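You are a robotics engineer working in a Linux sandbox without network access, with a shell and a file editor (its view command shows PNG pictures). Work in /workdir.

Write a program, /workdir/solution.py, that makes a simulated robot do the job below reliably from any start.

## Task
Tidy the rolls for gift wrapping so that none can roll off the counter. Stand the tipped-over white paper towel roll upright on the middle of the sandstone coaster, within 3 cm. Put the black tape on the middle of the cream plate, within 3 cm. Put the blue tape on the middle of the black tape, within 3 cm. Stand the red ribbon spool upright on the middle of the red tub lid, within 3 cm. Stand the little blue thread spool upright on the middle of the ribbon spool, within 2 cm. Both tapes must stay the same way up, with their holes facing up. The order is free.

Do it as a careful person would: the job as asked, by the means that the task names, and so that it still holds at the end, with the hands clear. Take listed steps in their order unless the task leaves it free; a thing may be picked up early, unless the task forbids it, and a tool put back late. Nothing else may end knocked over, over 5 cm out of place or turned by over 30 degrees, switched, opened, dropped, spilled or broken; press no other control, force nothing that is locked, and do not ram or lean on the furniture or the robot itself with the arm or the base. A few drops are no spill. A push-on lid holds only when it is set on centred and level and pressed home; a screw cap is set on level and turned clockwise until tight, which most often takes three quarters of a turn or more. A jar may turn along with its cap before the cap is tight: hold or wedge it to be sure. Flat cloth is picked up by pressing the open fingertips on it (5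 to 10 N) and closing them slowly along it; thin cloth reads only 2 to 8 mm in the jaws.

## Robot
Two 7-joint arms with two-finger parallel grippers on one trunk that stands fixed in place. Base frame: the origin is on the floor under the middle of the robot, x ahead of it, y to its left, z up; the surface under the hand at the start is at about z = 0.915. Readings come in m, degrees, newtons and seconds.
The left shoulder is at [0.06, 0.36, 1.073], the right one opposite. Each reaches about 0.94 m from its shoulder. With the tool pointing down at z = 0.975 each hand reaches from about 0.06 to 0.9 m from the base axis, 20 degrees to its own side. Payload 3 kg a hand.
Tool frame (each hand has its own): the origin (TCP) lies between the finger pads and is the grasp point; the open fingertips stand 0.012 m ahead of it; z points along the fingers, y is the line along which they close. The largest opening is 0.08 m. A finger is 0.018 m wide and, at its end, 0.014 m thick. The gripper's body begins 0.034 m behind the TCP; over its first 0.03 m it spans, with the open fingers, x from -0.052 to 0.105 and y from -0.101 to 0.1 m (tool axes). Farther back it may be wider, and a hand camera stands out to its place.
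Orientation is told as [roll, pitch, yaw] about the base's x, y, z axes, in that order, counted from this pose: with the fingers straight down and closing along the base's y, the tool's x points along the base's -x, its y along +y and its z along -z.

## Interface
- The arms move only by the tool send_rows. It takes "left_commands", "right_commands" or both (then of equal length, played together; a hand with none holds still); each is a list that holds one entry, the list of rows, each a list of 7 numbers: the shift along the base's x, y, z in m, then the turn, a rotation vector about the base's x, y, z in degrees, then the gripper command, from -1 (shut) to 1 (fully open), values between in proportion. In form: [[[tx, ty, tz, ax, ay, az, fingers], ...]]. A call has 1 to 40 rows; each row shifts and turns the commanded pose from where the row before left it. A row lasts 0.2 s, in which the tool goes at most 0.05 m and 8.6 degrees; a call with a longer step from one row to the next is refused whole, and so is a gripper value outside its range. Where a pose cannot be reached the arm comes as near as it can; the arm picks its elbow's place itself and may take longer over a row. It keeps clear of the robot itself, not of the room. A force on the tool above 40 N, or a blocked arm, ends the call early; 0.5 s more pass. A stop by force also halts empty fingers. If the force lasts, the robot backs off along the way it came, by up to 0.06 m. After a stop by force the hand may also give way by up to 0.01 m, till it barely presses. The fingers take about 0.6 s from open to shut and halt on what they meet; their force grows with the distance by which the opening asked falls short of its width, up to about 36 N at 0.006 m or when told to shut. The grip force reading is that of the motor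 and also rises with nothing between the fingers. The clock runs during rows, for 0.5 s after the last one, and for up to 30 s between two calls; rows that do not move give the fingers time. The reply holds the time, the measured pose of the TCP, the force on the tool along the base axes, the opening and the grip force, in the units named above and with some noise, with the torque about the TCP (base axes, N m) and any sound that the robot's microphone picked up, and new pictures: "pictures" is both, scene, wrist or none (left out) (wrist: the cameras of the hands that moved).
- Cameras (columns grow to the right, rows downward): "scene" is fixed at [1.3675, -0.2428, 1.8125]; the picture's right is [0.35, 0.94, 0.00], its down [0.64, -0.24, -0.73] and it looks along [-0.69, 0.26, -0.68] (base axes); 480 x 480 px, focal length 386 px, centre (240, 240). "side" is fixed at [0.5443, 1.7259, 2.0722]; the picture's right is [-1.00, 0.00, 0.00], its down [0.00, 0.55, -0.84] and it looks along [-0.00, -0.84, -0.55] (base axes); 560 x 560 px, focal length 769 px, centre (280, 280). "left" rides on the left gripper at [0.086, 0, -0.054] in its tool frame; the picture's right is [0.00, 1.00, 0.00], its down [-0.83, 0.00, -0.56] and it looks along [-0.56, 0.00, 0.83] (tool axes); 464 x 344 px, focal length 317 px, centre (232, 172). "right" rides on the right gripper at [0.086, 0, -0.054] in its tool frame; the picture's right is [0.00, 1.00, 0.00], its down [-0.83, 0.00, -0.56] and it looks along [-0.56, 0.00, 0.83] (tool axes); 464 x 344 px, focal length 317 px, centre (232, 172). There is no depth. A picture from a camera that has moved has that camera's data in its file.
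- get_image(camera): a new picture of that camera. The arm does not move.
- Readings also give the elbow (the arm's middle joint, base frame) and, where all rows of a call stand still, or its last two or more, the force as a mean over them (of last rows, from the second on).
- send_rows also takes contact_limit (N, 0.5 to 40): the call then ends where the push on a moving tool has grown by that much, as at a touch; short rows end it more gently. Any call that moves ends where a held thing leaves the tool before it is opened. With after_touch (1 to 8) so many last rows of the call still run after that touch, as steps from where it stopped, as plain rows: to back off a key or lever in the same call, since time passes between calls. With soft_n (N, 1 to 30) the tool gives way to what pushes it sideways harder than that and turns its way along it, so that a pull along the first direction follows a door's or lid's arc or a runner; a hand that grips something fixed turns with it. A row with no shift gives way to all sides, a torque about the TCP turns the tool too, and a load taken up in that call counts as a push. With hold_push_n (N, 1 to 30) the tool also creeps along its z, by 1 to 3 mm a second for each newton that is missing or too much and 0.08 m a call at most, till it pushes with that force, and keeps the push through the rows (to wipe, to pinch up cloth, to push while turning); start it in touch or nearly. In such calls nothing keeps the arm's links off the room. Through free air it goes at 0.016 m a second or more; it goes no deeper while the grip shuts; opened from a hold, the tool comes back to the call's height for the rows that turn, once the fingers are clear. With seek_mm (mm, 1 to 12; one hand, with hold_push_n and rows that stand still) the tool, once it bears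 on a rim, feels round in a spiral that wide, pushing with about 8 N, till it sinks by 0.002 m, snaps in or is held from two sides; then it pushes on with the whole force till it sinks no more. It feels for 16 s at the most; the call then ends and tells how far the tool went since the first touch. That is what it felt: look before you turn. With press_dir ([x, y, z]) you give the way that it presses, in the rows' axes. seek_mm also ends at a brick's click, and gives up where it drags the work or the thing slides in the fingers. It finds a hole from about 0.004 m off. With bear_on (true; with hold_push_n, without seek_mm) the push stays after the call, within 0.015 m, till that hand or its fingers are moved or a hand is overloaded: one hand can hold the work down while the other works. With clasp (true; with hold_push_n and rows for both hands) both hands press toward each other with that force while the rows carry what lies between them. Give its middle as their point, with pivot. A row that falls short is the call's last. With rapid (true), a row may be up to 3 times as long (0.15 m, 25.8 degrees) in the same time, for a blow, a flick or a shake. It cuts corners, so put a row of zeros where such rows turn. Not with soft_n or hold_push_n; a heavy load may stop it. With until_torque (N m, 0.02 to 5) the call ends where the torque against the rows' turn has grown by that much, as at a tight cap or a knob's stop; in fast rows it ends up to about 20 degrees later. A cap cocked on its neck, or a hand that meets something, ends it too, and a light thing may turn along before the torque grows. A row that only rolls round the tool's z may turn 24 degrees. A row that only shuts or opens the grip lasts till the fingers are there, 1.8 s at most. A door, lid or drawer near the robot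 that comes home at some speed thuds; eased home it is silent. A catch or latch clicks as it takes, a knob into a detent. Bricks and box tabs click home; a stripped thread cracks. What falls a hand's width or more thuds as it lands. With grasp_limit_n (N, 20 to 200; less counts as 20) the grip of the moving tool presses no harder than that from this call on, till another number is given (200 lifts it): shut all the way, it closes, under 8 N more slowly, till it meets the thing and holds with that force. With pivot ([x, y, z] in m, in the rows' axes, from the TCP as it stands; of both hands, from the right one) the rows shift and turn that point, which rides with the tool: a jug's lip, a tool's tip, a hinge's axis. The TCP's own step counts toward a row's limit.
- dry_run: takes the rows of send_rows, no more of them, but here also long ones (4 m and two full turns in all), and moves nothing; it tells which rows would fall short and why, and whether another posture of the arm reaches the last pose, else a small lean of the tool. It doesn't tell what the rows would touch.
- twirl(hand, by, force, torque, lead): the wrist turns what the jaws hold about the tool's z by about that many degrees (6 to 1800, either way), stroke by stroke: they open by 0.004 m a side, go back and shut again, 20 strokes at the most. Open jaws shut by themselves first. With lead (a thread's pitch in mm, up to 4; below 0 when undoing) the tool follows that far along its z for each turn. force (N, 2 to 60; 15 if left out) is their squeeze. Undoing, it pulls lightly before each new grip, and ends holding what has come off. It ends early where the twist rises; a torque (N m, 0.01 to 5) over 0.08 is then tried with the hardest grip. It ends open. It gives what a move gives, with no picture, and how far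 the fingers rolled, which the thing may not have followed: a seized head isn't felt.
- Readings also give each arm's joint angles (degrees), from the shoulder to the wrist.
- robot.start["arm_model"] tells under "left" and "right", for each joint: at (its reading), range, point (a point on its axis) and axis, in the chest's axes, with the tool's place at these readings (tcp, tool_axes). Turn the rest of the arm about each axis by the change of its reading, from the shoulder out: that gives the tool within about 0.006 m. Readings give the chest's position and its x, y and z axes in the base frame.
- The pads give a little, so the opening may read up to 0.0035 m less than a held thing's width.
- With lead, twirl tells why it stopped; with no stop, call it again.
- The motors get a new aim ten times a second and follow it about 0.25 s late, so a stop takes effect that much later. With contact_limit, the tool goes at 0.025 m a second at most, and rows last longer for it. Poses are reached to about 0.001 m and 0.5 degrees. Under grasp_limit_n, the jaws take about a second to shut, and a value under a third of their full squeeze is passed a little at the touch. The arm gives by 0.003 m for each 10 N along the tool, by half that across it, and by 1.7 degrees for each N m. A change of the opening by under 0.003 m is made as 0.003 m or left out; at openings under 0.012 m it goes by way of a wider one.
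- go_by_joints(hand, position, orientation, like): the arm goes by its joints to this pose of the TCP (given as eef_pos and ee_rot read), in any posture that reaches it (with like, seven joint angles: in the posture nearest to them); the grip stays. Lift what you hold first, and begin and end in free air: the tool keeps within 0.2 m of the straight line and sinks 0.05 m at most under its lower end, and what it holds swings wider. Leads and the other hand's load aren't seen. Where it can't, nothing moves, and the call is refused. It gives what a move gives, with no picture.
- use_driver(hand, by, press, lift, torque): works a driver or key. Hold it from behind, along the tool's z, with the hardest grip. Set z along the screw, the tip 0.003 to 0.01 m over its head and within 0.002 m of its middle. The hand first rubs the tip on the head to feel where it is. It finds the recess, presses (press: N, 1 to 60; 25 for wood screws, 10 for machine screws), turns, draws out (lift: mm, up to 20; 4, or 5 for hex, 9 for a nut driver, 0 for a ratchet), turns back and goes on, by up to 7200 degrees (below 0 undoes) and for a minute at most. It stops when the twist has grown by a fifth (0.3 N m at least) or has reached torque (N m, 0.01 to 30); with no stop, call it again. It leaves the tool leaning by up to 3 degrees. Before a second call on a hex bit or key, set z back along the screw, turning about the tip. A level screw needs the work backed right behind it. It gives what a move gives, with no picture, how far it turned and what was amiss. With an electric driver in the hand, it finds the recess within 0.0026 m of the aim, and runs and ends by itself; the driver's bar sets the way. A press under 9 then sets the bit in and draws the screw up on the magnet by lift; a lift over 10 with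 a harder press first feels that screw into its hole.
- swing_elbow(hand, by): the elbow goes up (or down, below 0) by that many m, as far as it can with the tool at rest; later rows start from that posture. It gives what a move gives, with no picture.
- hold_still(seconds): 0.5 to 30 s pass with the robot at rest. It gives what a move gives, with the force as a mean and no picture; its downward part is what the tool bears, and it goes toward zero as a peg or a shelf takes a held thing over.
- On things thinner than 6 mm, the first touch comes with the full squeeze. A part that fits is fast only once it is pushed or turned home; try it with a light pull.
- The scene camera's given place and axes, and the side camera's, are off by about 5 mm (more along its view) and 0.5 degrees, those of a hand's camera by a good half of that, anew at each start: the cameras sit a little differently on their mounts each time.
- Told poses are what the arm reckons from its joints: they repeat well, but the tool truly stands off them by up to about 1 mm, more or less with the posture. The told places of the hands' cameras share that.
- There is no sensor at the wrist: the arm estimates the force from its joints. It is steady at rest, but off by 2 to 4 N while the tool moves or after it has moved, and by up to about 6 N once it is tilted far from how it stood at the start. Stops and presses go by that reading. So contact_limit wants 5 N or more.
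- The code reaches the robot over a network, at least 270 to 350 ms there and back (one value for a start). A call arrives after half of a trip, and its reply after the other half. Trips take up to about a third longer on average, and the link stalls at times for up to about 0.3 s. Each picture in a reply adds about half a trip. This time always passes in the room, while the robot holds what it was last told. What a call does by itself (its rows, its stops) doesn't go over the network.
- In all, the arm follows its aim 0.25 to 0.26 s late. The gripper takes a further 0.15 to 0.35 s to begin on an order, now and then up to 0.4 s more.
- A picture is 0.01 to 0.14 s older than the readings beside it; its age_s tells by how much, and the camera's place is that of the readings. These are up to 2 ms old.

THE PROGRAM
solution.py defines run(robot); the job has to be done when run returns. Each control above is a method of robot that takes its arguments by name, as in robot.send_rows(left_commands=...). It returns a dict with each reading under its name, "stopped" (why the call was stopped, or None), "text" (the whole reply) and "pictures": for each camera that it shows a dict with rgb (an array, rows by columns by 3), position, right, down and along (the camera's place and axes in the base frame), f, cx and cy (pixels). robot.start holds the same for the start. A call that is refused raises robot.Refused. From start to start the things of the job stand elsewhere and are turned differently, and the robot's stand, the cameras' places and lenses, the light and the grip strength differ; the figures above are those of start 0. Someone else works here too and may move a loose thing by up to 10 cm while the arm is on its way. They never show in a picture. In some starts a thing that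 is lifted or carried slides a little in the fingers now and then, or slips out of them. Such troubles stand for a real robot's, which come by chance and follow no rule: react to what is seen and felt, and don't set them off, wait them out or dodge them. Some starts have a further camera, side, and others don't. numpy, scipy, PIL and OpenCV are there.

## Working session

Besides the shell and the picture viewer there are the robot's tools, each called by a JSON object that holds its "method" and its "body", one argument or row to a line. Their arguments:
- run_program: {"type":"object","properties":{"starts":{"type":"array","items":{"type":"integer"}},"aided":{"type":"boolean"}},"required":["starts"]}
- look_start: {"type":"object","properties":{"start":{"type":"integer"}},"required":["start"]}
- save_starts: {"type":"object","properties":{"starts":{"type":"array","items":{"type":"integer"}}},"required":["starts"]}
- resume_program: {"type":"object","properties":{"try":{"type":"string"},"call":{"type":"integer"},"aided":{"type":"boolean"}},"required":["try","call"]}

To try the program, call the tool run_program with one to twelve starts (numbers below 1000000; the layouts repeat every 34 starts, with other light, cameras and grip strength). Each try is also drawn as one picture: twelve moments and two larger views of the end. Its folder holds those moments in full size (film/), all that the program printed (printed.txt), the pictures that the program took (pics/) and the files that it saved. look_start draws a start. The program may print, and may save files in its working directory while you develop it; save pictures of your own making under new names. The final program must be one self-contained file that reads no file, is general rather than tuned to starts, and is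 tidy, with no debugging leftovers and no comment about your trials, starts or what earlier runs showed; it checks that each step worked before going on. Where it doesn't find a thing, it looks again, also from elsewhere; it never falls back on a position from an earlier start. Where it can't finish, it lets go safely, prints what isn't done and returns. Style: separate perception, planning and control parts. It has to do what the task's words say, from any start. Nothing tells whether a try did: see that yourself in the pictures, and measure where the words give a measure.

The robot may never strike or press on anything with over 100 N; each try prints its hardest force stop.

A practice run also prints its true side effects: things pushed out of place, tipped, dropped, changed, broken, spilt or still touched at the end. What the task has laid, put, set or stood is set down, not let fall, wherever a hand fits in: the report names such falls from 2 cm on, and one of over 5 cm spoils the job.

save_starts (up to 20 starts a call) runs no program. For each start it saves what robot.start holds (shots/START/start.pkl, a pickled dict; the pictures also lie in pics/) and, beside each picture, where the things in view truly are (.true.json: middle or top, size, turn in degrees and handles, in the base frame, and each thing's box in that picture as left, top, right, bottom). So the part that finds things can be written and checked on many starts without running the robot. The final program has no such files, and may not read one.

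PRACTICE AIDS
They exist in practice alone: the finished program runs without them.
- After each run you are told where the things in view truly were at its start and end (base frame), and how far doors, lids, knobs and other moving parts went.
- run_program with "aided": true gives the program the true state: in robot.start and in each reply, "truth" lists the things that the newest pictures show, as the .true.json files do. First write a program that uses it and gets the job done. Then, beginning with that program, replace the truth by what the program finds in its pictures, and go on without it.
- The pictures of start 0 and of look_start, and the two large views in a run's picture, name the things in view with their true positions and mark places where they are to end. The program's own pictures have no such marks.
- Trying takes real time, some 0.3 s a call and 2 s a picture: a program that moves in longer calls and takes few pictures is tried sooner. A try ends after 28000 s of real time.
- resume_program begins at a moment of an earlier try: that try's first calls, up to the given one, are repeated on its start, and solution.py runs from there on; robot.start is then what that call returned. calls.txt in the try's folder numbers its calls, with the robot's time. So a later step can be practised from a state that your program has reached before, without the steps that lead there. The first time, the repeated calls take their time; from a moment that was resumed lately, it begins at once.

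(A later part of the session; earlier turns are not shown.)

{"method": "run_program", "body": {
  "starts": [240,241,242,243,244,245,246,247,248,249,250,251]
}}

```text
start 240: the program ran to its end; ended at 429 s after 203 calls; force stops 0; side effects: none; picture: runs/039_start240/film.png
truly, at the start (base frame, m): paper towel roll middle [0.819, -0.428, 0.951], turned 76.0 degrees; sandstone coaster middle [0.627, -0.259, 0.918], turned -42.0 degrees; duct tape middle [0.395, -0.214, 0.939], turned 66.0 degrees; side plate middle [0.433, 0.064, 0.924], turned -85.0 degrees; masking tape middle [0.604, 0.367, 0.927], turned -47.0 degrees; ribbon spool middle [0.422, 0.285, 0.935], turned 50.0 degrees; food tub lid middle [0.848, 0.442, 1.013], turned 88.0 degrees; thread spool middle [0.341, 0.536, 0.931], turned 30.0 degrees; gift box lid middle [0.642, 0.009, 1.174], turned -72.0 degrees; pink gift box middle [0.642, 0.009, 1.118], turned -72.0 degrees; gift box lid middle [0.638, 0.005, 1.038], turned -81.0 degrees; pink gift box middle [0.638, 0.005, 0.981], turned -81.0 degrees; cake candles pack middle [0.806, -0.04, 1.008], turned -84.0 degrees; ribbed tumbler middle [0.6, -0.438, 0.989], turned -14.0 degrees; balloons pack middle [0.82, 0.22, 1.024], turned -100.0 degrees; treat bags pack middle [0.855, -0.07, 1.02], turned -76.0 degrees
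truly, at the end (base frame, m): paper towel roll middle [0.625, -0.26, 1.062], turned -13.0 degrees; sandstone coaster middle [0.627, -0.259, 0.918], turned -42.0 degrees; duct tape middle [0.433, 0.064, 0.946], turned 128.0 degrees; side plate middle [0.433, 0.064, 0.924], turned -85.0 degrees; masking tape middle [0.433, 0.063, 0.982], turned -117.0 degrees; ribbon spool middle [0.849, 0.441, 1.038], turned 126.0 degrees; food tub lid middle [0.848, 0.442, 1.013], turned 88.0 degrees; thread spool middle [0.849, 0.441, 1.074], turned 150.0 degrees; ribbed tumbler middle [0.355, -0.735, 1.001], turned -47.0 degrees; ribbed tumbler middle [0.6, -0.438, 0.989], turned -14.0 degrees
Done: the black tape upright on the middle of the plate
Done: the blue tape upright on the middle of the black tape
Done: the ribbon spool upright on the middle of the tub lid
Done: the thread spool upright on the middle of the ribbon spool
Done: the paper towel roll upright on the middle of the coaster

start 241: the program ran to its end; ended at 460 s after 215 calls; force stops 0; side effects: none; picture: runs/039_start241/film.png
truly, at the start (base frame, m): paper towel roll middle [0.919, -0.428, 0.951], turned 76.0 degrees; sandstone coaster middle [0.724, -0.242, 0.918], turned 3.0 degrees; duct tape middle [0.539, -0.339, 0.939], turned 128.0 degrees; side plate middle [0.5, 0.067, 0.924], turned 91.0 degrees; masking tape middle [0.661, 0.25, 0.927], turned 179.0 degrees; ribbon spool middle [0.589, 0.524, 0.935], turned 69.0 degrees; food tub lid middle [0.902, 0.519, 1.013], turned 112.0 degrees; thread spool middle [0.502, 0.456, 0.931], turned -28.0 degrees; gift box lid middle [0.742, 0.009, 1.174], turned -72.0 degrees; pink gift box middle [0.742, 0.009, 1.118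], turned -72.0 degrees; gift box lid middle [0.738, 0.005, 1.038], turned -81.0 degrees; pink gift box middle [0.738, 0.005, 0.981], turned -81.0 degrees; balloons pack middle [0.92, 0.22, 1.024], turned -100.0 degrees; food tub middle [0.902, 0.519, 0.961], turned 112.0 degrees; ribbed tumbler middle [0.7, -0.438, 0.989], turned -14.0 degrees
truly, at the end (base frame, m): paper towel roll middle [0.722, -0.243, 1.062], turned 14.0 degrees; sandstone coaster middle [0.724, -0.242, 0.918], turned 3.0 degrees; duct tape middle [0.5, 0.067, 0.945], turned -173.0 degrees; side plate middle [0.5, 0.067, 0.924], turned 91.0 degrees; masking tape middle [0.501, 0.067, 0.982], turned 166.0 degrees; ribbon spool middle [0.904, 0.519, 1.038], turned -66.0 degrees; food tub lid middle [0.902, 0.519, 1.013], turned 112.0 degrees; thread spool middle [0.904, 0.519, 1.074], turned -133.0 degrees; ribbed tumbler middle [0.455, -0.735, 1.001], turned -47.0 degrees
118 s: the blue tape is not where it was
Done: the black tape upright on the middle of the plate
Done: the blue tape upright on the middle of the black tape
Done: the ribbon spool upright on the middle of the tub lid
Done: the thread spool upright on the middle of the ribbon spool
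Done: the paper towel roll upright on the middle of the coaster

start 242: the program ran to its end; ended at 435 s after 204 calls; force stops 0; side effects: none; picture: runs/039_start242/film.png
truly, at the start (base frame, m): paper towel roll middle [0.819, -0.528, 0.951], turned 76.0 degrees; sandstone coaster middle [0.47, -0.406, 0.918], turned -96.0 degrees; duct tape middle [0.396, -0.216, 0.939], turned -172.0 degrees; side plate middle [0.372, 0.001, 0.924], turned 78.0 degrees; masking tape middle [0.558, 0.272, 0.927], turned 134.0 degrees; ribbon spool middle [0.369, 0.253, 0.935], turned 26.0 degrees; food tub lid middle [0.768, 0.355, 1.013], turned 9.0 degrees; thread spool middle [0.368, 0.526, 0.931], turned -119.0 degrees; gift box lid middle [0.642, -0.091, 1.174], turned -72.0 degrees; pink gift box middle [0.642, -0.091, 1.118], turned -72.0 degrees; gift box lid middle [0.638, -0.095, 1.038], turned -81.0 degrees; pink gift box middle [0.638, -0.095, 0.981], turned -81.0 degrees; balloons pack middle [0.82, 0.12, 1.024], turned -100.0 degrees; food tub middle [0.768, 0.355, 0.961], turned 9.0 degrees; cake candles pack middle [0.806, -0.14, 1.008], turned -84.0 degrees
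truly, at the end (base frame, m): paper towel roll middle [0.469, -0.404, 1.062], turned -43.0 degrees; sandstone coaster middle [0.47, -0.406, 0.918], turned -96.0 degrees; duct tape middle [0.372, 0.002, 0.946], turned -126.0 degrees; side plate middle [0.372, 0.001, 0.924], turned 78.0 degrees; masking tape middle [0.373, 0.001, 0.982], turned 105.0 degrees; ribbon spool middle [0.767, 0.355, 1.038], turned 115.0 degrees; food tub lid middle [0.768, 0.355, 1.013], turned 9.0 degrees; thread spool middle [0.769, 0.354, 1.074], turned 136.0 degrees; ribbed tumbler middle [0.6, -0.538, 0.989], turned -14.0 degrees
Done: the black tape upright on the middle of the plate
Done: the blue tape upright on the middle of the black tape
Done: the ribbon spool upright on the middle of the tub lid
Done: the thread spool upright on the middle of the ribbon spool
Done: the paper towel roll upright on the middle of the coaster

start 243: the program ran to its end; ended at 408 s after 203 calls; force stops 0; side effects: none; picture: runs/039_start243/film.png
truly, at the start (base frame, m): paper towel roll middle [0.819, -0.478, 0.951], turned 76.0 degrees; sandstone coaster middle [0.515, -0.194, 0.918], turned -167.0 degrees; duct tape middle [0.404, -0.334, 0.939], turned -91.0 degrees; side plate middle [0.404, 0.061, 0.924], turned 136.0 degrees; masking tape middle [0.641, 0.2, 0.927], turned 84.0 degrees; ribbon spool middle [0.473, 0.379, 0.935], turned 175.0 degrees; food tub lid middle [0.719, 0.434, 1.013], turned -145.0 degrees; thread spool middle [0.327, 0.398, 0.931], turned -22.0 degrees; gift box lid middle [0.642, -0.041, 1.174], turned -72.0 degrees; pink gift box middle [0.642, -0.041, 1.118], turned -72.0 degrees; gift box lid middle [0.638, -0.045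, 1.038], turned -81.0 degrees; pink gift box middle [0.638, -0.045, 0.981], turned -81.0 degrees; food tub middle [0.719, 0.434, 0.961], turned -145.0 degrees; cake candles pack middle [0.806, -0.09, 1.008], turned -84.0 degrees; balloons pack middle [0.82, 0.17, 1.024], turned -100.0 degrees; treat bags pack middle [0.855, -0.12, 1.02], turned -76.0 degrees
truly, at the end (base frame, m): paper towel roll middle [0.517, -0.197, 1.062], turned 78.0 degrees; sandstone coaster middle [0.515, -0.194, 0.918], turned -167.0 degrees; duct tape middle [0.406, 0.062, 0.946], turned -28.0 degrees; side plate middle [0.404, 0.061, 0.924], turned 136.0 degrees; masking tape middle [0.407, 0.063, 0.982], turned 85.0 degrees; ribbon spool middle [0.72, 0.435, 1.038], turned 175.0 degrees; food tub lid middle [0.719, 0.434, 1.013], turned -145.0 degrees; thread spool middle [0.72, 0.433, 1.074], turned 69.0 degrees; ribbed tumbler middle [0.6, -0.488, 0.989], turned -14.0 degrees
Done: the black tape upright on the middle of the plate
Done: the blue tape upright on the middle of the black tape
Done: the ribbon spool upright on the middle of the tub lid
Done: the thread spool upright on the middle of the ribbon spool
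Done: the paper towel roll upright on the middle of the coaster

start 244: the program ran to its end; ended at 506 s after 235 calls; force stops 0; side effects: none; picture: runs/039_start244/film.png
truly, at the start (base frame, m): paper towel roll middle [0.819, -0.378, 0.951], turned 76.0 degrees; sandstone coaster middle [0.799, -0.228, 0.918], turned 165.0 degrees; duct tape middle [0.443, -0.241, 0.939], turned -155.0 degrees; side plate middle [0.388, 0.152, 0.924], turned -169.0 degrees; masking tape middle [0.598, 0.265, 0.927], turned -90.0 degrees; ribbon spool middle [0.55, 0.454, 0.935], turned -139.0 degrees; food tub lid middle [0.832, 0.563, 1.013], turned 135.0 degrees; thread spool middle [0.319, 0.645, 0.931], turned 52.0 degrees; gift box lid middle [0.642, 0.059, 1.174], turned -72.0 degrees; pink gift box middle [0.642, 0.059, 1.118], turned -72.0 degrees; gift box lid middle [0.638, 0.055, 1.038], turned -81.0 degrees; pink gift box middle [0.638, 0.055, 0.981], turned -81.0 degrees; ribbed tumbler middle [0.6, -0.388, 0.989], turned -14.0 degrees; cake candles pack middle [0.806, 0.01, 1.008], turned -84.0 degrees; balloons pack middle [0.82, 0.27, 1.024], turned -100.0 degrees
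truly, at the end (base frame, m): paper towel roll middle [0.795, -0.221, 1.062], turned 110.0 degrees; sandstone coaster middle [0.799, -0.228, 0.918], turned 165.0 degrees; duct tape middle [0.387, 0.153, 0.946], turned -77.0 degrees; side plate middle [0.388, 0.152, 0.924], turned -169.0 degrees; masking tape middle [0.39, 0.153, 0.982], turned -119.0 degrees; ribbon spool middle [0.832, 0.562, 1.038], turned -124.0 degrees; food tub lid middle [0.832, 0.563, 1.013], turned 135.0 degrees; thread spool middle [0.833, 0.563, 1.074], turned -68.0 degrees; ribbed tumbler middle [0.355, -0.685, 1.001], turned -47.0 degrees; ribbed tumbler middle [0.6, -0.388, 0.989], turned -14.0 degrees
truly, parts that move: outlet test button slides from 0 (shut) to 2 (open) mm: -0 at the start, -0 to -0 on the way, -0 at the end; outlet reset button slides from 0 (shut) to 4 (open) mm: 0 at the start, 0 to 0 on the way, 0 at the end
Done: the black tape upright on the middle of the plate
Done: the blue tape upright on the middle of the black tape
Done: the ribbon spool upright on the middle of the tub lid
Done: the thread spool upright on the middle of the ribbon spool
Done: the paper towel roll upright on the middle of the coaster

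start 245: the program ran to its end; ended at 451 s after 203 calls; force stops 0; side effects: none; picture: runs/039_start245/film.png
truly, at the start (base frame, m): paper towel roll middle [0.819, -0.428, 0.951], turned 76.0 degrees; sandstone coaster middle [0.542, -0.288, 0.918], turned 59.0 degrees; duct tape middle [0.345, -0.141, 0.939], turned -83.0 degrees; side plate middle [0.381, 0.098, 0.924], turned -80.0 degrees; masking tape middle [0.532, 0.321, 0.927], turned -137.0 degrees; ribbon spool middle [0.361, 0.4, 0.935], turned -1.0 degrees; food tub lid middle [0.762, 0.519, 1.013], turned 105.0 degrees; thread spool middle [0.335, 0.5, 0.931], turned -173.0 degrees; gift box lid middle [0.642, 0.009, 1.174], turned -72.0 degrees; pink gift box middle [0.642, 0.009, 1.118], turned -72.0 degrees; gift box lid middle [0.638, 0.005, 1.038], turned -81.0 degrees; pink gift box middle [0.638, 0.005, 0.981], turned -81.0 degrees; cake candles pack middle [0.806, -0.04, 1.008], turned -84.0 degrees; treat bags pack middle [0.855, -0.07, 1.02], turned -76.0 degrees; streamers pack middle [0.857, 0.091, 1.036], turned -90.0 degrees; food tub middle [0.762, 0.519, 0.961], turned 105.0 degrees
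truly, at the end (base frame, m): paper towel roll middle [0.543, -0.284, 1.062], turned -12.0 degrees; sandstone coaster middle [0.542, -0.288, 0.918], turned 59.0 degrees; duct tape middle [0.38, 0.096, 0.946], turned -38.0 degrees; side plate middle [0.381, 0.098, 0.924], turned -80.0 degrees; masking tape middle [0.382, 0.095, 0.982], turned -166.0 degrees; ribbon spool middle [0.763, 0.518, 1.038], turned -76.0 degrees; food tub lid middle [0.762, 0.519, 1.013], turned 105.0 degrees; thread spool middle [0.762, 0.518, 1.074], turned 98.0 degrees; ribbed tumbler middle [0.355, -0.735, 1.001], turned -47.0 degrees; ribbed tumbler middle [0.6, -0.438, 0.989], turned -14.0 degrees
Done: the black tape upright on the middle of the plate
Done: the blue tape upright on the middle of the black tape
Done: the ribbon spool upright on the middle of the tub lid
Done: the thread spool upright on the middle of the ribbon spool
Done: the paper towel roll upright on the middle of the coaster

start 246: the program ran to its end; ended at 475 s after 215 calls; force stops 0; side effects: none; picture: runs/039_start246/film.png
truly, at the start (base frame, m): paper towel roll middle [0.819, -0.378, 0.951], turned 76.0 degrees; sandstone coaster middle [0.545, -0.198, 0.918], turned 112.0 degrees; duct tape middle [0.36, -0.131, 0.939], turned -112.0 degrees; side plate middle [0.416, 0.138, 0.924], turned 90.0 degrees; masking tape middle [0.566, 0.336, 0.927], turned -126.0 degrees; ribbon spool middle [0.458, 0.486, 0.935], turned -129.0 degrees; food tub lid middle [0.77, 0.576, 1.013], turned 128.0 degrees; thread spool middle [0.331, 0.447, 0.931], turned -16.0 degrees; ribbed tumbler middle [0.355, -0.685, 1.001], turned -47.0 degrees; ribbed tumbler middle [0.6, -0.388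, 0.989], turned -14.0 degrees; tall glass middle [0.49, -0.755, 0.994], turned -90.0 degrees; gift box lid middle [0.642, 0.059, 1.174], turned -72.0 degrees; ribbed tumbler middle [0.72, -0.62, 1.001], turned -31.0 degrees; pink gift box middle [0.642, 0.059, 1.118], turned -72.0 degrees; gift box lid middle [0.638, 0.055, 1.038], turned -81.0 degrees; balloons pack middle [0.82, 0.27, 1.024], turned -100.0 degrees
truly, at the end (base frame, m): paper towel roll middle [0.542, -0.199, 1.062], turned -12.0 degrees; sandstone coaster middle [0.545, -0.198, 0.918], turned 113.0 degrees; duct tape middle [0.416, 0.137, 0.946], turned -51.0 degrees; side plate middle [0.416, 0.138, 0.924], turned 90.0 degrees; masking tape middle [0.417, 0.138, 0.982], turned -158.0 degrees; ribbon spool middle [0.769, 0.577, 1.038], turned -128.0 degrees; food tub lid middle [0.77, 0.576, 1.013], turned 128.0 degrees; thread spool middle [0.771, 0.577, 1.074], turned -107.0 degrees; ribbed tumbler middle [0.355, -0.685, 1.001], turned -47.0 degrees; ribbed tumbler middle [0.6, -0.388, 0.989], turned -14.0 degrees
truly, parts that move: outlet test button slides from 0 (shut) to 2 (open) mm: -0 at the start, -0 to -0 on the way, -0 at the end; outlet reset button slides from 0 (shut) to 4 (open) mm: 0 at the start, 0 to 0 on the way, 0 at the end
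133 s: the blue tape is not where it was
Done: the black tape upright on the middle of the plate
Done: the blue tape upright on the middle of the black tape
Done: the ribbon spool upright on the middle of the tub lid
Done: the thread spool upright on the middle of the ribbon spool
Done: the paper towel roll upright on the middle of the coaster

start 247: the program ran to its end; ended at 516 s after 248 calls; force stops 0; side effects: none; picture: runs/039_start247/film.png
truly, at the start (base frame, m): paper towel roll middle [0.819, -0.478, 0.951], turned 76.0 degrees; sandstone coaster middle [0.643, -0.316, 0.918], turned -130.0 degrees; duct tape middle [0.417, -0.271, 0.939], turned 0.0 degrees; side plate middle [0.41, -0.021, 0.924], turned -28.0 degrees; masking tape middle [0.61, 0.219, 0.927], turned -169.0 degrees; ribbon spool middle [0.419, 0.448, 0.935], turned 84.0 degrees; food tub lid middle [0.857, 0.405, 1.013], turned -47.0 degrees; thread spool middle [0.483, 0.373, 0.931], turned -17.0 degrees; gift box lid middle [0.642, -0.041, 1.174], turned -72.0 degrees; pink gift box middle [0.642, -0.041, 1.118], turned -72.0 degrees; gift box lid middle [0.638, -0.045, 1.038], turned -81.0 degrees; pink gift box middle [0.638, -0.045, 0.981], turned -81.0 degrees; ribbed tumbler middle [0.6, -0.488, 0.989], turned -14.0 degrees; cake candles pack middle [0.806, -0.09, 1.008], turned -84.0 degrees; treat bags pack middle [0.855, -0.12, 1.02], turned -76.0 degrees; balloons pack middle [0.82, 0.17, 1.024], turned -100.0 degrees
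truly, at the end (base frame, m): paper towel roll middle [0.647, -0.321, 1.062], turned -26.0 degrees; sandstone coaster middle [0.643, -0.316, 0.918], turned -130.0 degrees; duct tape middle [0.412, -0.021, 0.946], turned -4.0 degrees; side plate middle [0.41, -0.021, 0.924], turned -27.0 degrees; masking tape middle [0.415, -0.021, 0.982], turned 162.0 degrees; ribbon spool middle [0.859, 0.405, 1.038], turned 113.0 degrees; food tub lid middle [0.857, 0.405, 1.013], turned -47.0 degrees; thread spool middle [0.859, 0.407, 1.074], turned -2.0 degrees; ribbed tumbler middle [0.6, -0.488, 0.989], turned -14.0 degrees
70 s: the black tape is not where it was
Done: the black tape upright on the middle of the plate
Done: the blue tape upright on the middle of the black tape
Done: the ribbon spool upright on the middle of the tub lid
Done: the thread spool upright on the middle of the ribbon spool
Done: the paper towel roll upright on the middle of the coaster

start 248: the program ran to its end; ended at 437 s after 203 calls; force stops 0; side effects: none; picture: runs/039_start248/film.png
truly, at the start (base frame, m): paper towel roll middle [0.869, -0.478, 0.951], turned 76.0 degrees; sandstone coaster middle [0.454, -0.432, 0.918], turned 100.0 degrees; duct tape middle [0.411, -0.185, 0.939], turned 161.0 degrees; side plate middle [0.444, 0.008, 0.924], turned 177.0 degrees; masking tape middle [0.607, 0.197, 0.927], turned 83.0 degrees; ribbon spool middle [0.534, 0.479, 0.935], turned -120.0 degrees; food tub lid middle [0.889, 0.431, 1.013], turned -151.0 degrees; thread spool middle [0.408, 0.323, 0.931], turned 6.0 degrees; gift box lid middle [0.692, -0.041, 1.174], turned -72.0 degrees; pink gift box middle [0.692, -0.041, 1.118], turned -72.0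 degrees; gift box lid middle [0.688, -0.045, 1.038], turned -81.0 degrees; pink gift box middle [0.688, -0.045, 0.981], turned -81.0 degrees; cake candles pack middle [0.856, -0.09, 1.008], turned -84.0 degrees; ribbed tumbler middle [0.65, -0.488, 0.989], turned -14.0 degrees; treat bags pack middle [0.905, -0.12, 1.02], turned -76.0 degrees
truly, at the end (base frame, m): paper towel roll middle [0.452, -0.433, 1.062], turned -58.0 degrees; sandstone coaster middle [0.454, -0.432, 0.918], turned 100.0 degrees; duct tape middle [0.442, 0.008, 0.946], turned -139.0 degrees; side plate middle [0.444, 0.008, 0.924], turned 177.0 degrees; masking tape middle [0.442, 0.008, 0.982], turned 67.0 degrees; ribbon spool middle [0.89, 0.431, 1.038], turned -135.0 degrees; food tub lid middle [0.889, 0.431, 1.013], turned -151.0 degrees; thread spool middle [0.89, 0.431, 1.074], turned 111.0 degrees
Done: the black tape upright on the middle of the plate
Done: the blue tape upright on the middle of the black tape
Done: the ribbon spool upright on the middle of the tub lid
Done: the thread spool upright on the middle of the ribbon spool
Done: the paper towel roll upright on the middle of the coaster

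start 249: the program ran to its end; ended at 498 s after 235 calls; force stops 0; side effects: none; picture: runs/039_start249/film.png
truly, at the start (base frame, m): paper towel roll middle [0.819, -0.478, 0.951], turned 76.0 degrees; sandstone coaster middle [0.617, -0.292, 0.918], turned 129.0 degrees; duct tape middle [0.371, -0.238, 0.939], turned -38.0 degrees; side plate middle [0.394, -0.016, 0.924], turned -176.0 degrees; masking tape middle [0.514, 0.204, 0.927], turned 92.0 degrees; ribbon spool middle [0.401, 0.396, 0.935], turned -132.0 degrees; food tub lid middle [0.849, 0.493, 1.013], turned 46.0 degrees; thread spool middle [0.518, 0.449, 0.931], turned 1.0 degrees; gift box lid middle [0.642, -0.041, 1.174], turned -72.0 degrees; pink gift box middle [0.642, -0.041, 1.118], turned -72.0 degrees; gift box lid middle [0.638, -0.045, 1.038], turned -81.0 degrees; pink gift box middle [0.638, -0.045, 0.981], turned -81.0 degrees; balloons pack middle [0.82, 0.17, 1.024], turned -100.0 degrees; cake candles pack middle [0.806, -0.09, 1.008], turned -84.0 degrees; food tub middle [0.849, 0.493, 0.961], turned 46.0 degrees; party napkins pack middle [0.9, 0.145, 1.049], turned -82.0 degrees
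truly, at the end (base frame, m): paper towel roll middle [0.612, -0.29, 1.062], turned 92.0 degrees; sandstone coaster middle [0.617, -0.292, 0.918], turned 129.0 degrees; duct tape middle [0.393, -0.016, 0.946], turned -28.0 degrees; side plate middle [0.394, -0.016, 0.924], turned -176.0 degrees; masking tape middle [0.395, -0.019, 0.982], turned 79.0 degrees; ribbon spool middle [0.849, 0.492, 1.038], turned 124.0 degrees; food tub lid middle [0.849, 0.493, 1.013], turned 46.0 degrees; thread spool middle [0.849, 0.493, 1.074], turned -74.0 degrees; ribbed tumbler middle [0.6, -0.488, 0.989], turned -14.0 degrees
Done: the black tape upright on the middle of the plate
Done: the blue tape upright on the middle of the black tape
Done: the ribbon spool upright on the middle of the tub lid
Done: the thread spool upright on the middle of the ribbon spool
Done: the paper towel roll upright on the middle of the coaster

start 250: the program ran to its end; ended at 428 s after 203 calls; force stops 0; side effects: none; picture: runs/039_start250/film.png
truly, at the start (base frame, m): paper towel roll middle [0.819, -0.428, 0.951], turned 76.0 degrees; sandstone coaster middle [0.564, -0.188, 0.918], turned -147.0 degrees; duct tape middle [0.407, -0.327, 0.939], turned -160.0 degrees; side plate middle [0.391, 0.077, 0.924], turned 99.0 degrees; masking tape middle [0.529, 0.291, 0.927], turned 52.0 degrees; ribbon spool middle [0.401, 0.264, 0.935], turned -85.0 degrees; food tub lid middle [0.762, 0.533, 1.013], turned -74.0 degrees; thread spool middle [0.615, 0.456, 0.931], turned 47.0 degrees; gift box lid middle [0.642, 0.009, 1.174], turned -72.0 degrees; pink gift box middle [0.642, 0.009, 1.118], turned -72.0 degrees; gift box lid middle [0.638, 0.005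, 1.038], turned -81.0 degrees; pink gift box middle [0.638, 0.005, 0.981], turned -81.0 degrees; ribbed tumbler middle [0.6, -0.438, 0.989], turned -14.0 degrees; cake candles pack middle [0.806, -0.04, 1.008], turned -84.0 degrees; treat bags pack middle [0.855, -0.07, 1.02], turned -76.0 degrees; balloons pack middle [0.82, 0.22, 1.024], turned -100.0 degrees
truly, at the end (base frame, m): paper towel roll middle [0.566, -0.189, 1.062], turned 63.0 degrees; sandstone coaster middle [0.564, -0.188, 0.918], turned -147.0 degrees; duct tape middle [0.391, 0.077, 0.945], turned -85.0 degrees; side plate middle [0.391, 0.077, 0.924], turned 99.0 degrees; masking tape middle [0.392, 0.077, 0.982], turned 22.0 degrees; ribbon spool middle [0.763, 0.533, 1.038], turned -55.0 degrees; food tub lid middle [0.762, 0.533, 1.013], turned -74.0 degrees; thread spool middle [0.762, 0.534, 1.074], turned 47.0 degrees; ribbed tumbler middle [0.355, -0.735, 1.001], turned -47.0 degrees; ribbed tumbler middle [0.6, -0.438, 0.989], turned -14.0 degrees
Done: the black tape upright on the middle of the plate
Done: the blue tape upright on the middle of the black tape
Done: the ribbon spool upright on the middle of the tub lid
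Done: the thread spool upright on the middle of the ribbon spool
Done: the paper towel roll upright on the middle of the coaster

start 251: the program ran to its end; ended at 444 s after 204 calls; force stops 0; side effects: none; picture: runs/039_start251/film.png
truly, at the start (base frame, m): paper towel roll middle [0.819, -0.478, 0.951], turned 76.0 degrees; sandstone coaster middle [0.627, -0.23, 0.918], turned 0.0 degrees; duct tape middle [0.402, -0.377, 0.939], turned -118.0 degrees; side plate middle [0.425, 0.007, 0.924], turned 155.0 degrees; masking tape middle [0.519, 0.306, 0.927], turned 2.0 degrees; ribbon spool middle [0.393, 0.5, 0.935], turned -22.0 degrees; food tub lid middle [0.842, 0.405, 1.013], turned -147.0 degrees; thread spool middle [0.394, 0.308, 0.931], turned -83.0 degrees; gift box lid middle [0.642, -0.041, 1.174], turned -72.0 degrees; pink gift box middle [0.642, -0.041, 1.118], turned -72.0 degrees; gift box lid middle [0.638, -0.045, 1.038], turned -81.0 degrees; pink gift box middle [0.638, -0.045, 0.981], turned -81.0 degrees; balloons pack middle [0.82, 0.17, 1.024], turned -100.0 degrees; cake candles pack middle [0.806, -0.09, 1.008], turned -84.0 degrees; food tub middle [0.842, 0.405, 0.961], turned -147.0 degrees
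truly, at the end (base frame, m): paper towel roll middle [0.626, -0.23, 1.062], turned 47.0 degrees; sandstone coaster middle [0.627, -0.23, 0.918], turned 0.0 degrees; duct tape middle [0.424, 0.007, 0.946], turned -43.0 degrees; side plate middle [0.425, 0.007, 0.924], turned 155.0 degrees; masking tape middle [0.424, 0.006, 0.982], turned -43.0 degrees; ribbon spool middle [0.843, 0.405, 1.038], turned 68.0 degrees; food tub lid middle [0.842, 0.405, 1.013], turned -147.0 degrees; thread spool middle [0.843, 0.404, 1.074], turned 36.0 degrees; ribbed tumbler middle [0.6, -0.488, 0.989], turned -14.0 degrees
Done: the black tape upright on the middle of the plate
Done: the blue tape upright on the middle of the black tape
Done: the ribbon spool upright on the middle of the tub lid
Done: the thread spool upright on the middle of the ribbon spool
Done: the paper towel roll upright on the middle of the coaster
```

```bash
cd /workdir && cmp solution.py final_038.py && echo same && ls runs | grep '^039' && ls runs/039_start244 && cat runs/039_start244/printed.txt | head -20
```

```text
same
039_start240
039_start241
039_start242
039_start243
039_start244
039_start245
039_start246
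039_start247
039_start248
039_start249
039_start250
039_start251
calls.txt
film
film.png
pics
printed.txt
solution.py
Done: the black tape upright on the middle of the plate
Done: the blue tape upright on the middle of the black tape
Done: the ribbon spool upright on the middle of the tub lid
Done: the thread spool upright on the middle of the ribbon spool
Done: the paper towel roll upright on the middle of the coaster
```

View /workdir/runs/039_start244/film.png

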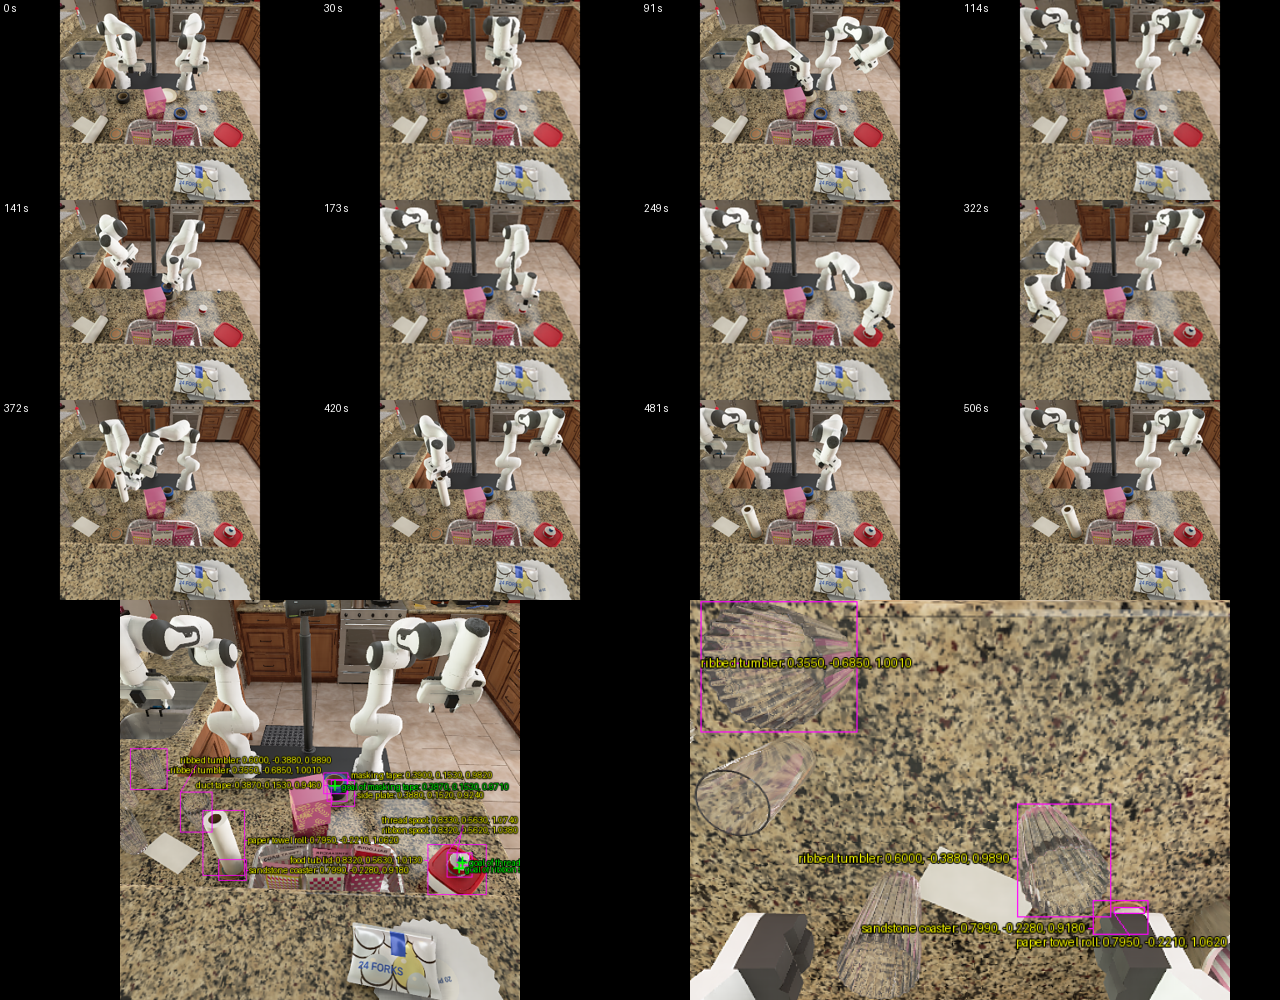

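```bash
cd /workdir && cat src/a_common.py src/b_camera.py src/g_rig.py src/e_arm.py
```

```text
"""Tidy the gift-wrapping rolls: stand the paper towel roll on its coaster, stack the two tapes
on the plate and the two spools on the tub's lid.

The file has four parts: perception (what is where), planning (how to move), control (moving
the arms and feeling what happens) and the job, which ties them together and checks each step.
Lengths are in metres and places in the robot's base frame.
"""
import collections
import contextlib
import copy
import functools
import itertools
from dataclasses import dataclass, field, replace

import cv2
import numpy as np
from scipy import ndimage, optimize
from scipy.spatial.transform import Rotation

cv2.setNumThreads(1)

HANDS = ('left', 'right')
SIDE = {'left': 1, 'right': -1}
UP = np.array([0., 0., 1.])
TOOL_DOWN = np.diag([-1., 1., -1.])
COUNTER_Z = 0.915
BARRED = 1000.


def other(hand):
    return HANDS[1 - HANDS.index(hand)]


def unit(v):
    return v / (np.linalg.norm(v, axis=-1, keepdims=True) + 1e-12)


def heading(degrees):
    """The level direction at this angle from the base's x."""
    return np.array([np.cos(np.radians(degrees)), np.sin(np.radians(degrees)), 0.])


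def bearing(v):
    return float(np.degrees(np.arctan2(v[1], v[0])))


def turn(axis, degrees):
    return Rotation.from_rotvec(np.radians(degrees) * np.asarray(axis, float)).as_matrix()


def across(axis):
    """Two directions at right angles to the axis and to each other."""
    first = unit(np.cross(axis, UP if abs(axis[2]) < 0.9 else [0., 1., 0.]))
    return first, np.cross(axis, first)


def gap(a, b):
    """The level distance between two points."""
    return float(np.hypot(a[0] - b[0], a[1] - b[1]))


@dataclass(frozen=True, eq=False)
class Pose:
    """The TCP's place and the tool's axes (as columns)."""
    p: np.ndarray
    R: np.ndarray

    @staticmethod
    def from_reading(position, angles):
        R = Rotation.from_euler('xyz', angles, degrees=True).as_matrix() @ TOOL_DOWN
        return Pose(np.array(position, float), R)

    def shifted(self, by):
        return Pose(self.p + by, self.R)

    def at_height(self, z):
        return Pose(np.array([self.p[0], self.p[1], z]), self.R)

    def to_base(self, points):
        return self.p + np.asarray(points) @ self.R.T

    def to_tool(self, points):
        return (np.asarray(points) - self.p) @ self.R

    def step_to(self, other):
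        """The shift and the turn (a rotation vector in degrees) that lead to the other pose."""
        return other.p - self.p, Rotation.from_matrix(other.R @ self.R.T).as_rotvec(degrees=True)


# ======================================================================================
# Perception: cameras
# ======================================================================================

class Grid:
    """Square cells over the part of the room in which the job is done."""
    LOW, HIGH = np.array([0.14, -0.90]), np.array([1.18, 0.86])

    def __init__(self, cell):
        self.cell = cell
        self.shape = tuple(np.round((self.HIGH - self.LOW) / cell).astype(int))

    def place(self, index):
        return self.LOW + np.asarray(index) * self.cell

    def index(self, points):
        return (np.asarray(points)[..., :2] - self.LOW) / self.cell


class Shot:
    """One picture with its camera. `usable` is False where the hand or its load is in the way."""

    def __init__(self, camera, picture):
        self.camera, self.rgb = camera, picture['rgb']
        self.origin = np.array(picture['position'], float)
        self.axes = unit(np.array([picture['right'], picture['down'], picture['along']], float))
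        self.f = picture['f']
        self.centre = np.array([picture['cx'], picture['cy']]) - 0.5
        self.usable = np.ones(self.rgb.shape[:2], np.uint8)
        self.colours, self.maps = None, {}

    def remounted(self, error):
        """This shot with the camera shifted (error[:3]) and turned (error[3:]) in its own axes."""
        shot = copy.copy(self)
        shot.origin = self.origin + error[:3] @ self.axes
        shot.axes = Rotation.from_rotvec(error[3:]).as_matrix().T @ self.axes
        return shot

    def project(self, points):
        local = (points - self.origin) @ self.axes.T
        return self.centre + self.f * local[..., :2] / np.maximum(local[..., 2:], 1e-3)

    def on_level(self, pixels, z):
        """Where the rays through these pixels meet the level z."""
        flat = (pixels - self.centre) / self.f
        rays = flat @ self.axes[:2] + self.axes[2]
        return self.origin + rays * (z - self.origin[2]) / np.minimum(rays[..., 2:], -1e-3)

    def hide(self, corners):
        """Mark the convex body with these corners as being in the way."""
        pixels = np.clip(self.project(corners), -4000, 4000).astype(np.int32)
        cv2.fillConvexPoly(self.usable, cv2.convexHull(pixels), 0)

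    def hide_balls(self, centres, radii):
        depths = (centres - self.origin) @ self.axes[2]
        for centre, radius, depth in zip(centres, radii, depths):
            if depth > 2 * radius:
                pixel = self.project(centre).astype(int).tolist()
                cv2.circle(self.usable, pixel, int(self.f * radius / depth), 0, -1)

    def without(self, bodies):
        """This shot with more convex bodies in the way."""
        shot = copy.copy(self)
        shot.usable, shot.maps = self.usable.copy(), {}
        for corners in bodies:
            if np.any((corners - self.origin) @ self.axes[2] > 0.01):
                shot.hide(corners)
        return shot

    def homography(self, grid, z):
        """The map from the grid's (column, row) at the level z to pixels."""
        lens = np.array([[self.f, 0, self.centre[0]], [0, self.f, self.centre[1]], [0, 0, 1]])
        plane = np.array([[0, grid.cell, 0], [grid.cell, 0, 0], np.r_[grid.LOW, z] - self.origin])
        return lens @ self.axes @ plane.T

    def from_above(self, image, grid, z):
        """An image of this camera as it would look from straight above if it lay at the level z."""
        H = self.homography(grid, z)
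        flat = cv2.warpPerspective(image, H, grid.shape[::-1],
                                   flags=cv2.INTER_LINEAR | cv2.WARP_INVERSE_MAP)
        rows, columns = np.ogrid[:grid.shape[0], :grid.shape[1]]
        flat[H[2, 1] * rows < 0.01 - H[2, 2] - H[2, 0] * columns] = 0
        return flat

    def into_picture(self, image, grid, z):
        """The reverse of from_above."""
        return cv2.warpPerspective(image, self.homography(grid, z), self.rgb.shape[1::-1])


def speckles(shot, grid, z):
    """The counter's pattern as this shot shows it from above, and where the shot covers it."""
    grey = np.sqrt(cv2.cvtColor(shot.rgb, cv2.COLOR_RGB2GRAY).astype(np.float32))
    flat = shot.from_above(cv2.GaussianBlur(grey, (0, 0), 0.6), grid, z)
    covered = shot.from_above(shot.usable * np.uint8(255), grid, z) == 255
    weight = covered.astype(np.float32)

    def smooth(sigma):
        return (cv2.GaussianBlur(flat * weight, (0, 0), sigma)
                / (cv2.GaussianBlur(weight, (0, 0), sigma) + 1e-6))
    return (smooth(0.7) - smooth(2.5)) * weight, covered


def match_speckles(shots, grid, half=9, reach=10):
    """Patches of the counter that two shots show: rows of (shot, place in it, shot, place)."""
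    flats, covers = zip(*(speckles(shot, grid, COUNTER_Z) for shot in shots))
    square = np.ones((2 * half + 1,) * 2, np.uint8)
    covers = [cv2.erode(cover.astype(np.uint8), square) for cover in covers]
    wide, matches = half + reach, []
    for i, j in itertools.product(*(range(wide, n - wide, 2 * half) for n in grid.shape)):
        spot = np.r_[grid.place((i, j)), COUNTER_Z]
        seeing = sorted((k for k in range(len(shots)) if covers[k][i, j]),
                        key=lambda k: np.linalg.norm(shots[k].origin - spot))
        for a, b in itertools.product(seeing[:2], seeing[1:]):
            patch = flats[a][i - half:i + half + 1, j - half:j + half + 1]
            if a == b or patch.std() < 0.15:
                continue
            score = cv2.matchTemplate(flats[b][i - wide:i + wide + 1, j - wide:j + wide + 1],
                                      patch, cv2.TM_CCOEFF_NORMED)
            _, best, _, (c, r) = cv2.minMaxLoc(score)
            if best > 0.7 and 0 < min(r, c) and max(r, c) < 2 * reach:
                peak = [n + (lo - hi) / (2 * (lo + hi - 2 * best) - 1e-9) for n, (lo, _, hi) in
                        ((r, score[r - 1:r + 2, c]), (c, score[r, c - 1:c + 2]))]
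                matches.append([a, *spot[:2], b, *grid.place(np.add((i, j), peak) - reach)])
    return np.array(matches).reshape(-1, 6)


def calibrate(shots):
    """Find how each camera sits on its mount, from the counter's pattern in overlapping shots."""
    cameras = sorted({shot.camera for shot in shots})
    matches = match_speckles(shots, Grid(0.003))
    owner = matches[:, [0, 3]].astype(int)
    places = np.dstack([matches[:, [1, 4]], matches[:, [2, 5]], np.full(owner.shape, COUNTER_Z)])
    pixels = [shot.project(places[owner == k]) for k, shot in enumerate(shots)]
    spread = np.array([[0.003] * 3 + [0.005] * 3 if camera in HANDS else [0.007] * 3 + [0.009] * 3
                       for camera in cameras])

    def mounts(x):
        return dict(zip(cameras, x.reshape(-1, 6) * spread))

    def misfit(x):
        errors, hits = mounts(x), np.empty_like(places)
        for k, shot in enumerate(shots):
            hits[owner == k] = shot.remounted(errors[shot.camera]).on_level(pixels[k], COUNTER_Z)
        return np.r_[(hits[:, 0, :2] - hits[:, 1, :2]).ravel() / 0.001, x]

    x = np.zeros(spread.size)
    for scale in (4., 1.):
        x = optimize.least_squares(misfit, x, loss='cauchy', f_scale=scale, max_nfev=15).x
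    return mounts(x)


# ======================================================================================
# Control: moving the arms and the jaws
# ======================================================================================

class Setback(Exception):
    """A step did not work out; the job looks again and starts the step anew."""


class Rig:
    """The robot, with its last readings and what each hand holds (in its tool frame)."""
    FREE, LADEN, CAREFUL = (0.04, 7.), (0.026, 5.5), (0.015, 3.)

    def __init__(self, robot):
        self.robot, self.reading = robot, robot.start
        chest = np.array(robot.start['chest position']), np.array(robot.start['chest axes'])
        self.arms = {hand: Arm(robot.start['arm_model'][hand], *chest) for hand in HANDS}
        self.jaws = dict.fromkeys(HANDS, FULL_OPENING)
        self.loads = dict.fromkeys(HANDS)

    def pose(self, hand):
        return Pose.from_reading(self.reading[f'{hand}_eef_pos'], self.reading[f'{hand}_ee_rot'])

    def posture(self, hand):
        return np.radians(self.reading[f'{hand}_joint angles'])

    def opening(self, hand):
        return self.reading[f'{hand}_grip_width']

    def held(self, hand):
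        """What this hand holds, in the base frame, or None."""
        return self.loads[hand] and self.loads[hand].out_of_tool(self.pose(hand))

    def balls(self, hand):
        (centres,), radii = self.arms[hand].balls(self.posture(hand)[None], self.opening(hand))
        return centres, radii

    def row(self, hand, shift=(0, 0, 0), swing=(0, 0, 0)):
        return [float(value) for value in (*shift, *swing, 2 * self.jaws[hand] / FULL_OPENING - 1)]

    def rows(self, hand, waypoints, pace, least=0):
        rows = []
        for a, b in zip([self.pose(hand)] + waypoints, waypoints):
            shift, swing = a.step_to(b)
            need = max(np.linalg.norm(shift) / pace[0], np.linalg.norm(swing) / pace[1])
            count = max(least, int(np.ceil(need)) if need > 0.01 else 0)
            rows += [self.row(hand, shift / count, swing / count) for _ in range(count)]
        return rows

    def send(self, commands, **options):
        """Play rows for one hand or both. Returns why they were stopped, or None."""
        for first in range(0, max(map(len, commands.values())), 40):
            call = {f'{hand}_commands': [rows[first:first + 40]] for hand, rows in commands.items()}
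            self.reading = self.robot.send_rows(**call, **options)
            if self.reading['stopped']:
                return self.reading['stopped']
        return None

    def move(self, hand, waypoints, pace=None):
        """Move through free air, and make sure of having arrived with the load still in hand."""
        pace = pace or (self.LADEN if self.loads[hand] else self.FREE)
        stopped = self.send({hand: self.rows(hand, waypoints, pace)})
        self.check_load(hand)
        if not stopped and np.degrees(self.posture(hand)[ELBOW]) < STRAIGHT + 1:
            self.bend_elbow(hand)
        shift, swing = self.pose(hand).step_to(waypoints[-1])
        if stopped or np.linalg.norm(shift) > 0.015 or np.linalg.norm(swing) > 6:
            raise Setback(f'the {hand} hand did not arrive ({stopped or "out of reach"})')

    def move_both(self, goals):
        count = max(len(self.rows(hand, [goal], self.FREE)) for hand, goal in goals.items())
        return self.send({hand: self.rows(hand, [goal], self.FREE, count) for hand, goal in goals.items()})

    def feel(self, hand, goal, force):
        """Move gently to the goal or to a touch. Returns whether it was a touch."""
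        stopped = self.send({hand: self.rows(hand, [goal], (0.004, 2.))}, contact_limit=force)
        self.check_load(hand)
        return bool(stopped)

    def touch(self, hand, goal, expected=0.):
        """Feel toward the goal. A touch counts if it is as low as expected, or is felt there twice."""
        before = self.pose(hand).p
        while self.feel(hand, goal, 6):
            now = self.pose(hand).p
            if now[2] < expected + 0.003 or np.linalg.norm(now - before) < 0.003:
                return True
            before = now
        return False

    def ease_in(self, hand, goal):
        """Move gently to the goal. Returns False if something is in the way."""
        return not self.feel(hand, goal, 8) or np.linalg.norm(self.pose(hand).p - goal.p) < 0.005

    def set_jaws(self, hand, opening):
        self.jaws[hand] = opening
        self.send({hand: [self.row(hand)]})

    def fits(self, hand, load):
        """Whether the jaws stand as far apart as this load is wide between them."""
        kind = load.kind
        width = kind.radius - kind.core + 0.003 if kind.core else 2 * (kind.wound_radius or kind.radius)
        width = kind.height if abs(load.axis[1]) > 0.7 else width
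        return -0.3 * width - 0.002 < self.opening(hand) - width < 0.007

    def is_empty(self, hand):
        return self.opening(hand) < 0.004

    def check_load(self, hand):
        load = self.loads[hand]
        if load and ('left the tool' in str(self.reading['stopped']) or self.is_empty(hand)):
            raise Setback(f'the {load.kind.name} slipped')

    def raise_elbow(self, hand):
        with contextlib.suppress(self.robot.Refused):
            self.reading = self.robot.swing_elbow(hand=hand, by=0.3)

    def bend_elbow(self, hand):
        """Bring an arm back that has gone past its full stretch, which only its joints can do."""
        place, like = self.pose(hand).p, np.degrees(self.posture(hand))
        place, like[ELBOW] = place + 0.01 * unit(self.arms[hand].shoulder - place), 50
        with contextlib.suppress(self.robot.Refused):
            self.reading = self.robot.go_by_joints(hand=hand, position=place.tolist(), like=like.tolist(),
                                                   orientation=list(self.reading[f'{hand}_ee_rot']))


# ======================================================================================
# Planning: the arm and the room round it
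# ======================================================================================

FULL_OPENING = 0.08
CAMERA_PLACE = np.array([0.086, 0., -0.054])
CAMERA_LEAN = 34.
ELBOW, STRAIGHT = 3, 28.    # the elbow's joint, and its angle at the arm's full stretch

# Balls (x, y, z, radius) in the tool frame that cover the palm, the camera and the last links.
HAND_BALLS = np.array(
    [[0, y, z, 0.031] for y in (-0.075, -0.038, 0, 0.038, 0.075) for z in (-0.064, -0.088)]
    + [[0, y, -0.048, 0.018] for y in (-0.09, 0.09)]
    + [[0, y, -0.135, 0.03] for y in (-0.07, 0.07)]
    + [[0, 0, z, 0.048] for z in (-0.135, -0.175, -0.215, -0.26)]
    + [[0.094, 0, -0.065, 0.025], [0.055, 0, -0.085, 0.022], [-0.038, 0, -0.062, 0.022]])
# Balls (back from the wrist, sideways along its axis, radius) that cover the forearm.
FOREARM_BALLS = ((0, 0.015, 0.056), (0, -0.075, 0.056), (0.07, -0.085, 0.04), (0.12, -0.075, 0.04),
                 (0.17, -0.045, 0.052), (0.23, 0, 0.063), (0.29, 0, 0.063), (0.34, 0, 0.063))


def finger_balls(opening):
    return np.array([[0, side * (opening / 2 + out), z, radius] for side in (-1, 1)
                     for out, z, radius in ((0.007, 0.002, 0.011), (0.013, -0.022, 0.014))])


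class Arm:
    """One arm's kinematics, for many postures at once. Joint angles are in radians."""

    def __init__(self, model, chest, chest_axes):
        self.at, self.limits = np.radians(model['at']), np.radians(model['range'])
        self.points = np.array(model['point']) @ chest_axes + chest
        self.axes = unit(np.array(model['axis']) @ chest_axes)
        self.tcp = np.array(model['tcp']) @ chest_axes + chest
        self.tool = Rotation.from_matrix((np.array(model['tool_axes']) @ chest_axes).T).as_matrix()
        self.shoulder = self.points[1]
        self.mirror = np.sign(self.axes[4] @ (self.points[3] - self.points[4]))
        self.skews = np.array([np.cross(np.eye(3), axis) for axis in self.axes])

    def forward(self, q):
        """The TCP's places, the tool's axes, and a point on and the direction of each joint."""
        angles = (q - self.at)[..., None, None]
        turns = np.eye(3) + np.sin(angles) * self.skews + (1 - np.cos(angles)) * (self.skews @ self.skews)
        R, shift = np.broadcast_to(np.eye(3), turns[:, 0].shape), 0
        points, axes = np.empty((2, len(q), 7, 3))
        for j in range(7):
            points[:, j], axes[:, j] = R @ self.points[j] + shift, R @ self.axes[j]
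            R = R @ turns[:, j]
            shift = points[:, j] - R @ self.points[j]
        return R @ self.tcp + shift, R @ self.tool, points, axes

    def follow(self, q, places, turns):
        """The postures along paths of the tool, by least joint motion, and how far each misses."""
        postures, misses = [], []
        for place, axes_wanted in zip(places.swapaxes(0, 1), turns.swapaxes(0, 1)):
            for attempt in range(3):
                p, R, points, axes = self.forward(q)
                error = np.c_[place - p, 0.15 * np.cross(R, axes_wanted, axis=1).sum(axis=2)]
                if attempt < 2:
                    J = np.concatenate([np.cross(axes, p[:, None] - points), 0.3 * axes], axis=2)
                    pull = np.linalg.solve(J.swapaxes(1, 2) @ J + 1e-4 * np.eye(6), error[..., None])
                    q = q + np.clip((J @ pull)[..., 0], -0.6, 0.6)
            postures.append(q)
            misses.append(np.linalg.norm(error, axis=1))
        return np.stack(postures, axis=1), np.stack(misses, axis=1)

    def strain(self, q):
        """The cost of postures near a joint's limit or near full stretch."""
        room = np.degrees(np.minimum(q - self.limits[:, 0], self.limits[:, 1] - q))
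        room[..., ELBOW] = np.minimum(room[..., ELBOW], np.degrees(q[..., ELBOW]) - STRAIGHT)
        beyond = 2 - room.min(axis=-1)
        return 6 * np.sum(np.maximum(0, 1 - room / 14) ** 2, axis=-1) + (BARRED + 50 * beyond) * (beyond > 0)

    def balls(self, q, opening):
        """The centres (postures by balls by 3) and radii of balls that cover the arm and the hand."""
        p, R, points, axes = self.forward(q)
        tool = np.r_[finger_balls(opening), HAND_BALLS]
        shoulder, upper, elbow, wrist = (points[:, j] for j in (1, 2, 3, 4))
        arm = [((shoulder + upper) / 2, 0.07), (upper, 0.07)]
        arm += [(elbow + side * axes[:, 3], 0.064) for side in (-0.05, 0.05)]
        arm += [(wrist + self.mirror * (back * axes[:, 4] + side * axes[:, 5]), radius)
                for back, side, radius in FOREARM_BALLS]
        centres = np.concatenate([p[:, None] + tool[:, :3] @ R.swapaxes(1, 2),
                                  np.stack([centre for centre, _ in arm], axis=1)], axis=1)
        return centres, np.r_[tool[:, 3], [radius for _, radius in arm]]


def distance_from(thing, points):
    """How far the points are from the thing; below zero inside it. The lid includes its tub."""
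    centre, radius, half = thing.centre, thing.kind.radius, thing.kind.height / 2
    if thing.kind is LID:
        centre, radius, half = centre - UP * TUB_HEIGHT / 2, 1.2 * radius, half + TUB_HEIGHT / 2
    offsets = points - centre
    along = offsets @ thing.axis
    out = np.sqrt(np.maximum(dot(offsets, offsets) - along ** 2, 0)) - radius
    along = np.abs(along) - half
    return np.hypot(np.maximum(out, 0), np.maximum(along, 0)) + np.minimum(np.maximum(out, along), 0)


class Clutter:
    """Distances from what the relief holds."""

    def __init__(self, relief):
        self.relief, cell = relief, relief.grid.cell
        taken = np.arange(0.5, 42)[None, None] * cell < relief.heights[..., None]
        outside, inside = ndimage.distance_transform_edt(~taken), ndimage.distance_transform_edt(taken)
        self.field = ((outside - inside + taken - 0.5) * cell).astype(np.float32)

    def distance(self, points):
        grid = self.relief.grid
        index = np.concatenate([grid.index(points), (points[..., 2:] - COUNTER_Z) / grid.cell - 0.5], -1)
        return ndimage.map_coordinates(self.field, np.moveaxis(index, -1, 0), order=1, mode='nearest')

    def height(self, points):
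        index = np.moveaxis(self.relief.grid.index(points), -1, 0)
        return ndimage.map_coordinates(self.relief.heights, index, order=0, mode='nearest')


def closeness(gaps, wanted, weight, least):
    """The cost of coming nearer than wanted; nearer than `least` is barred."""
    gaps = gaps.min(axis=-1)
    return weight * np.maximum(0, 1 - gaps / wanted) ** 2 + BARRED * (gaps < least)


def near_arm(points, radii, centres, sizes):
    """The cost of having balls near to those of the other arm."""
    gaps = [(np.sqrt(dot(points - centre, points - centre)) - radii).min(axis=-1) - size
            for centre, size in zip(centres, sizes)]
    return closeness(np.stack(gaps, axis=-1), 0.14, 20, 0.04)
```

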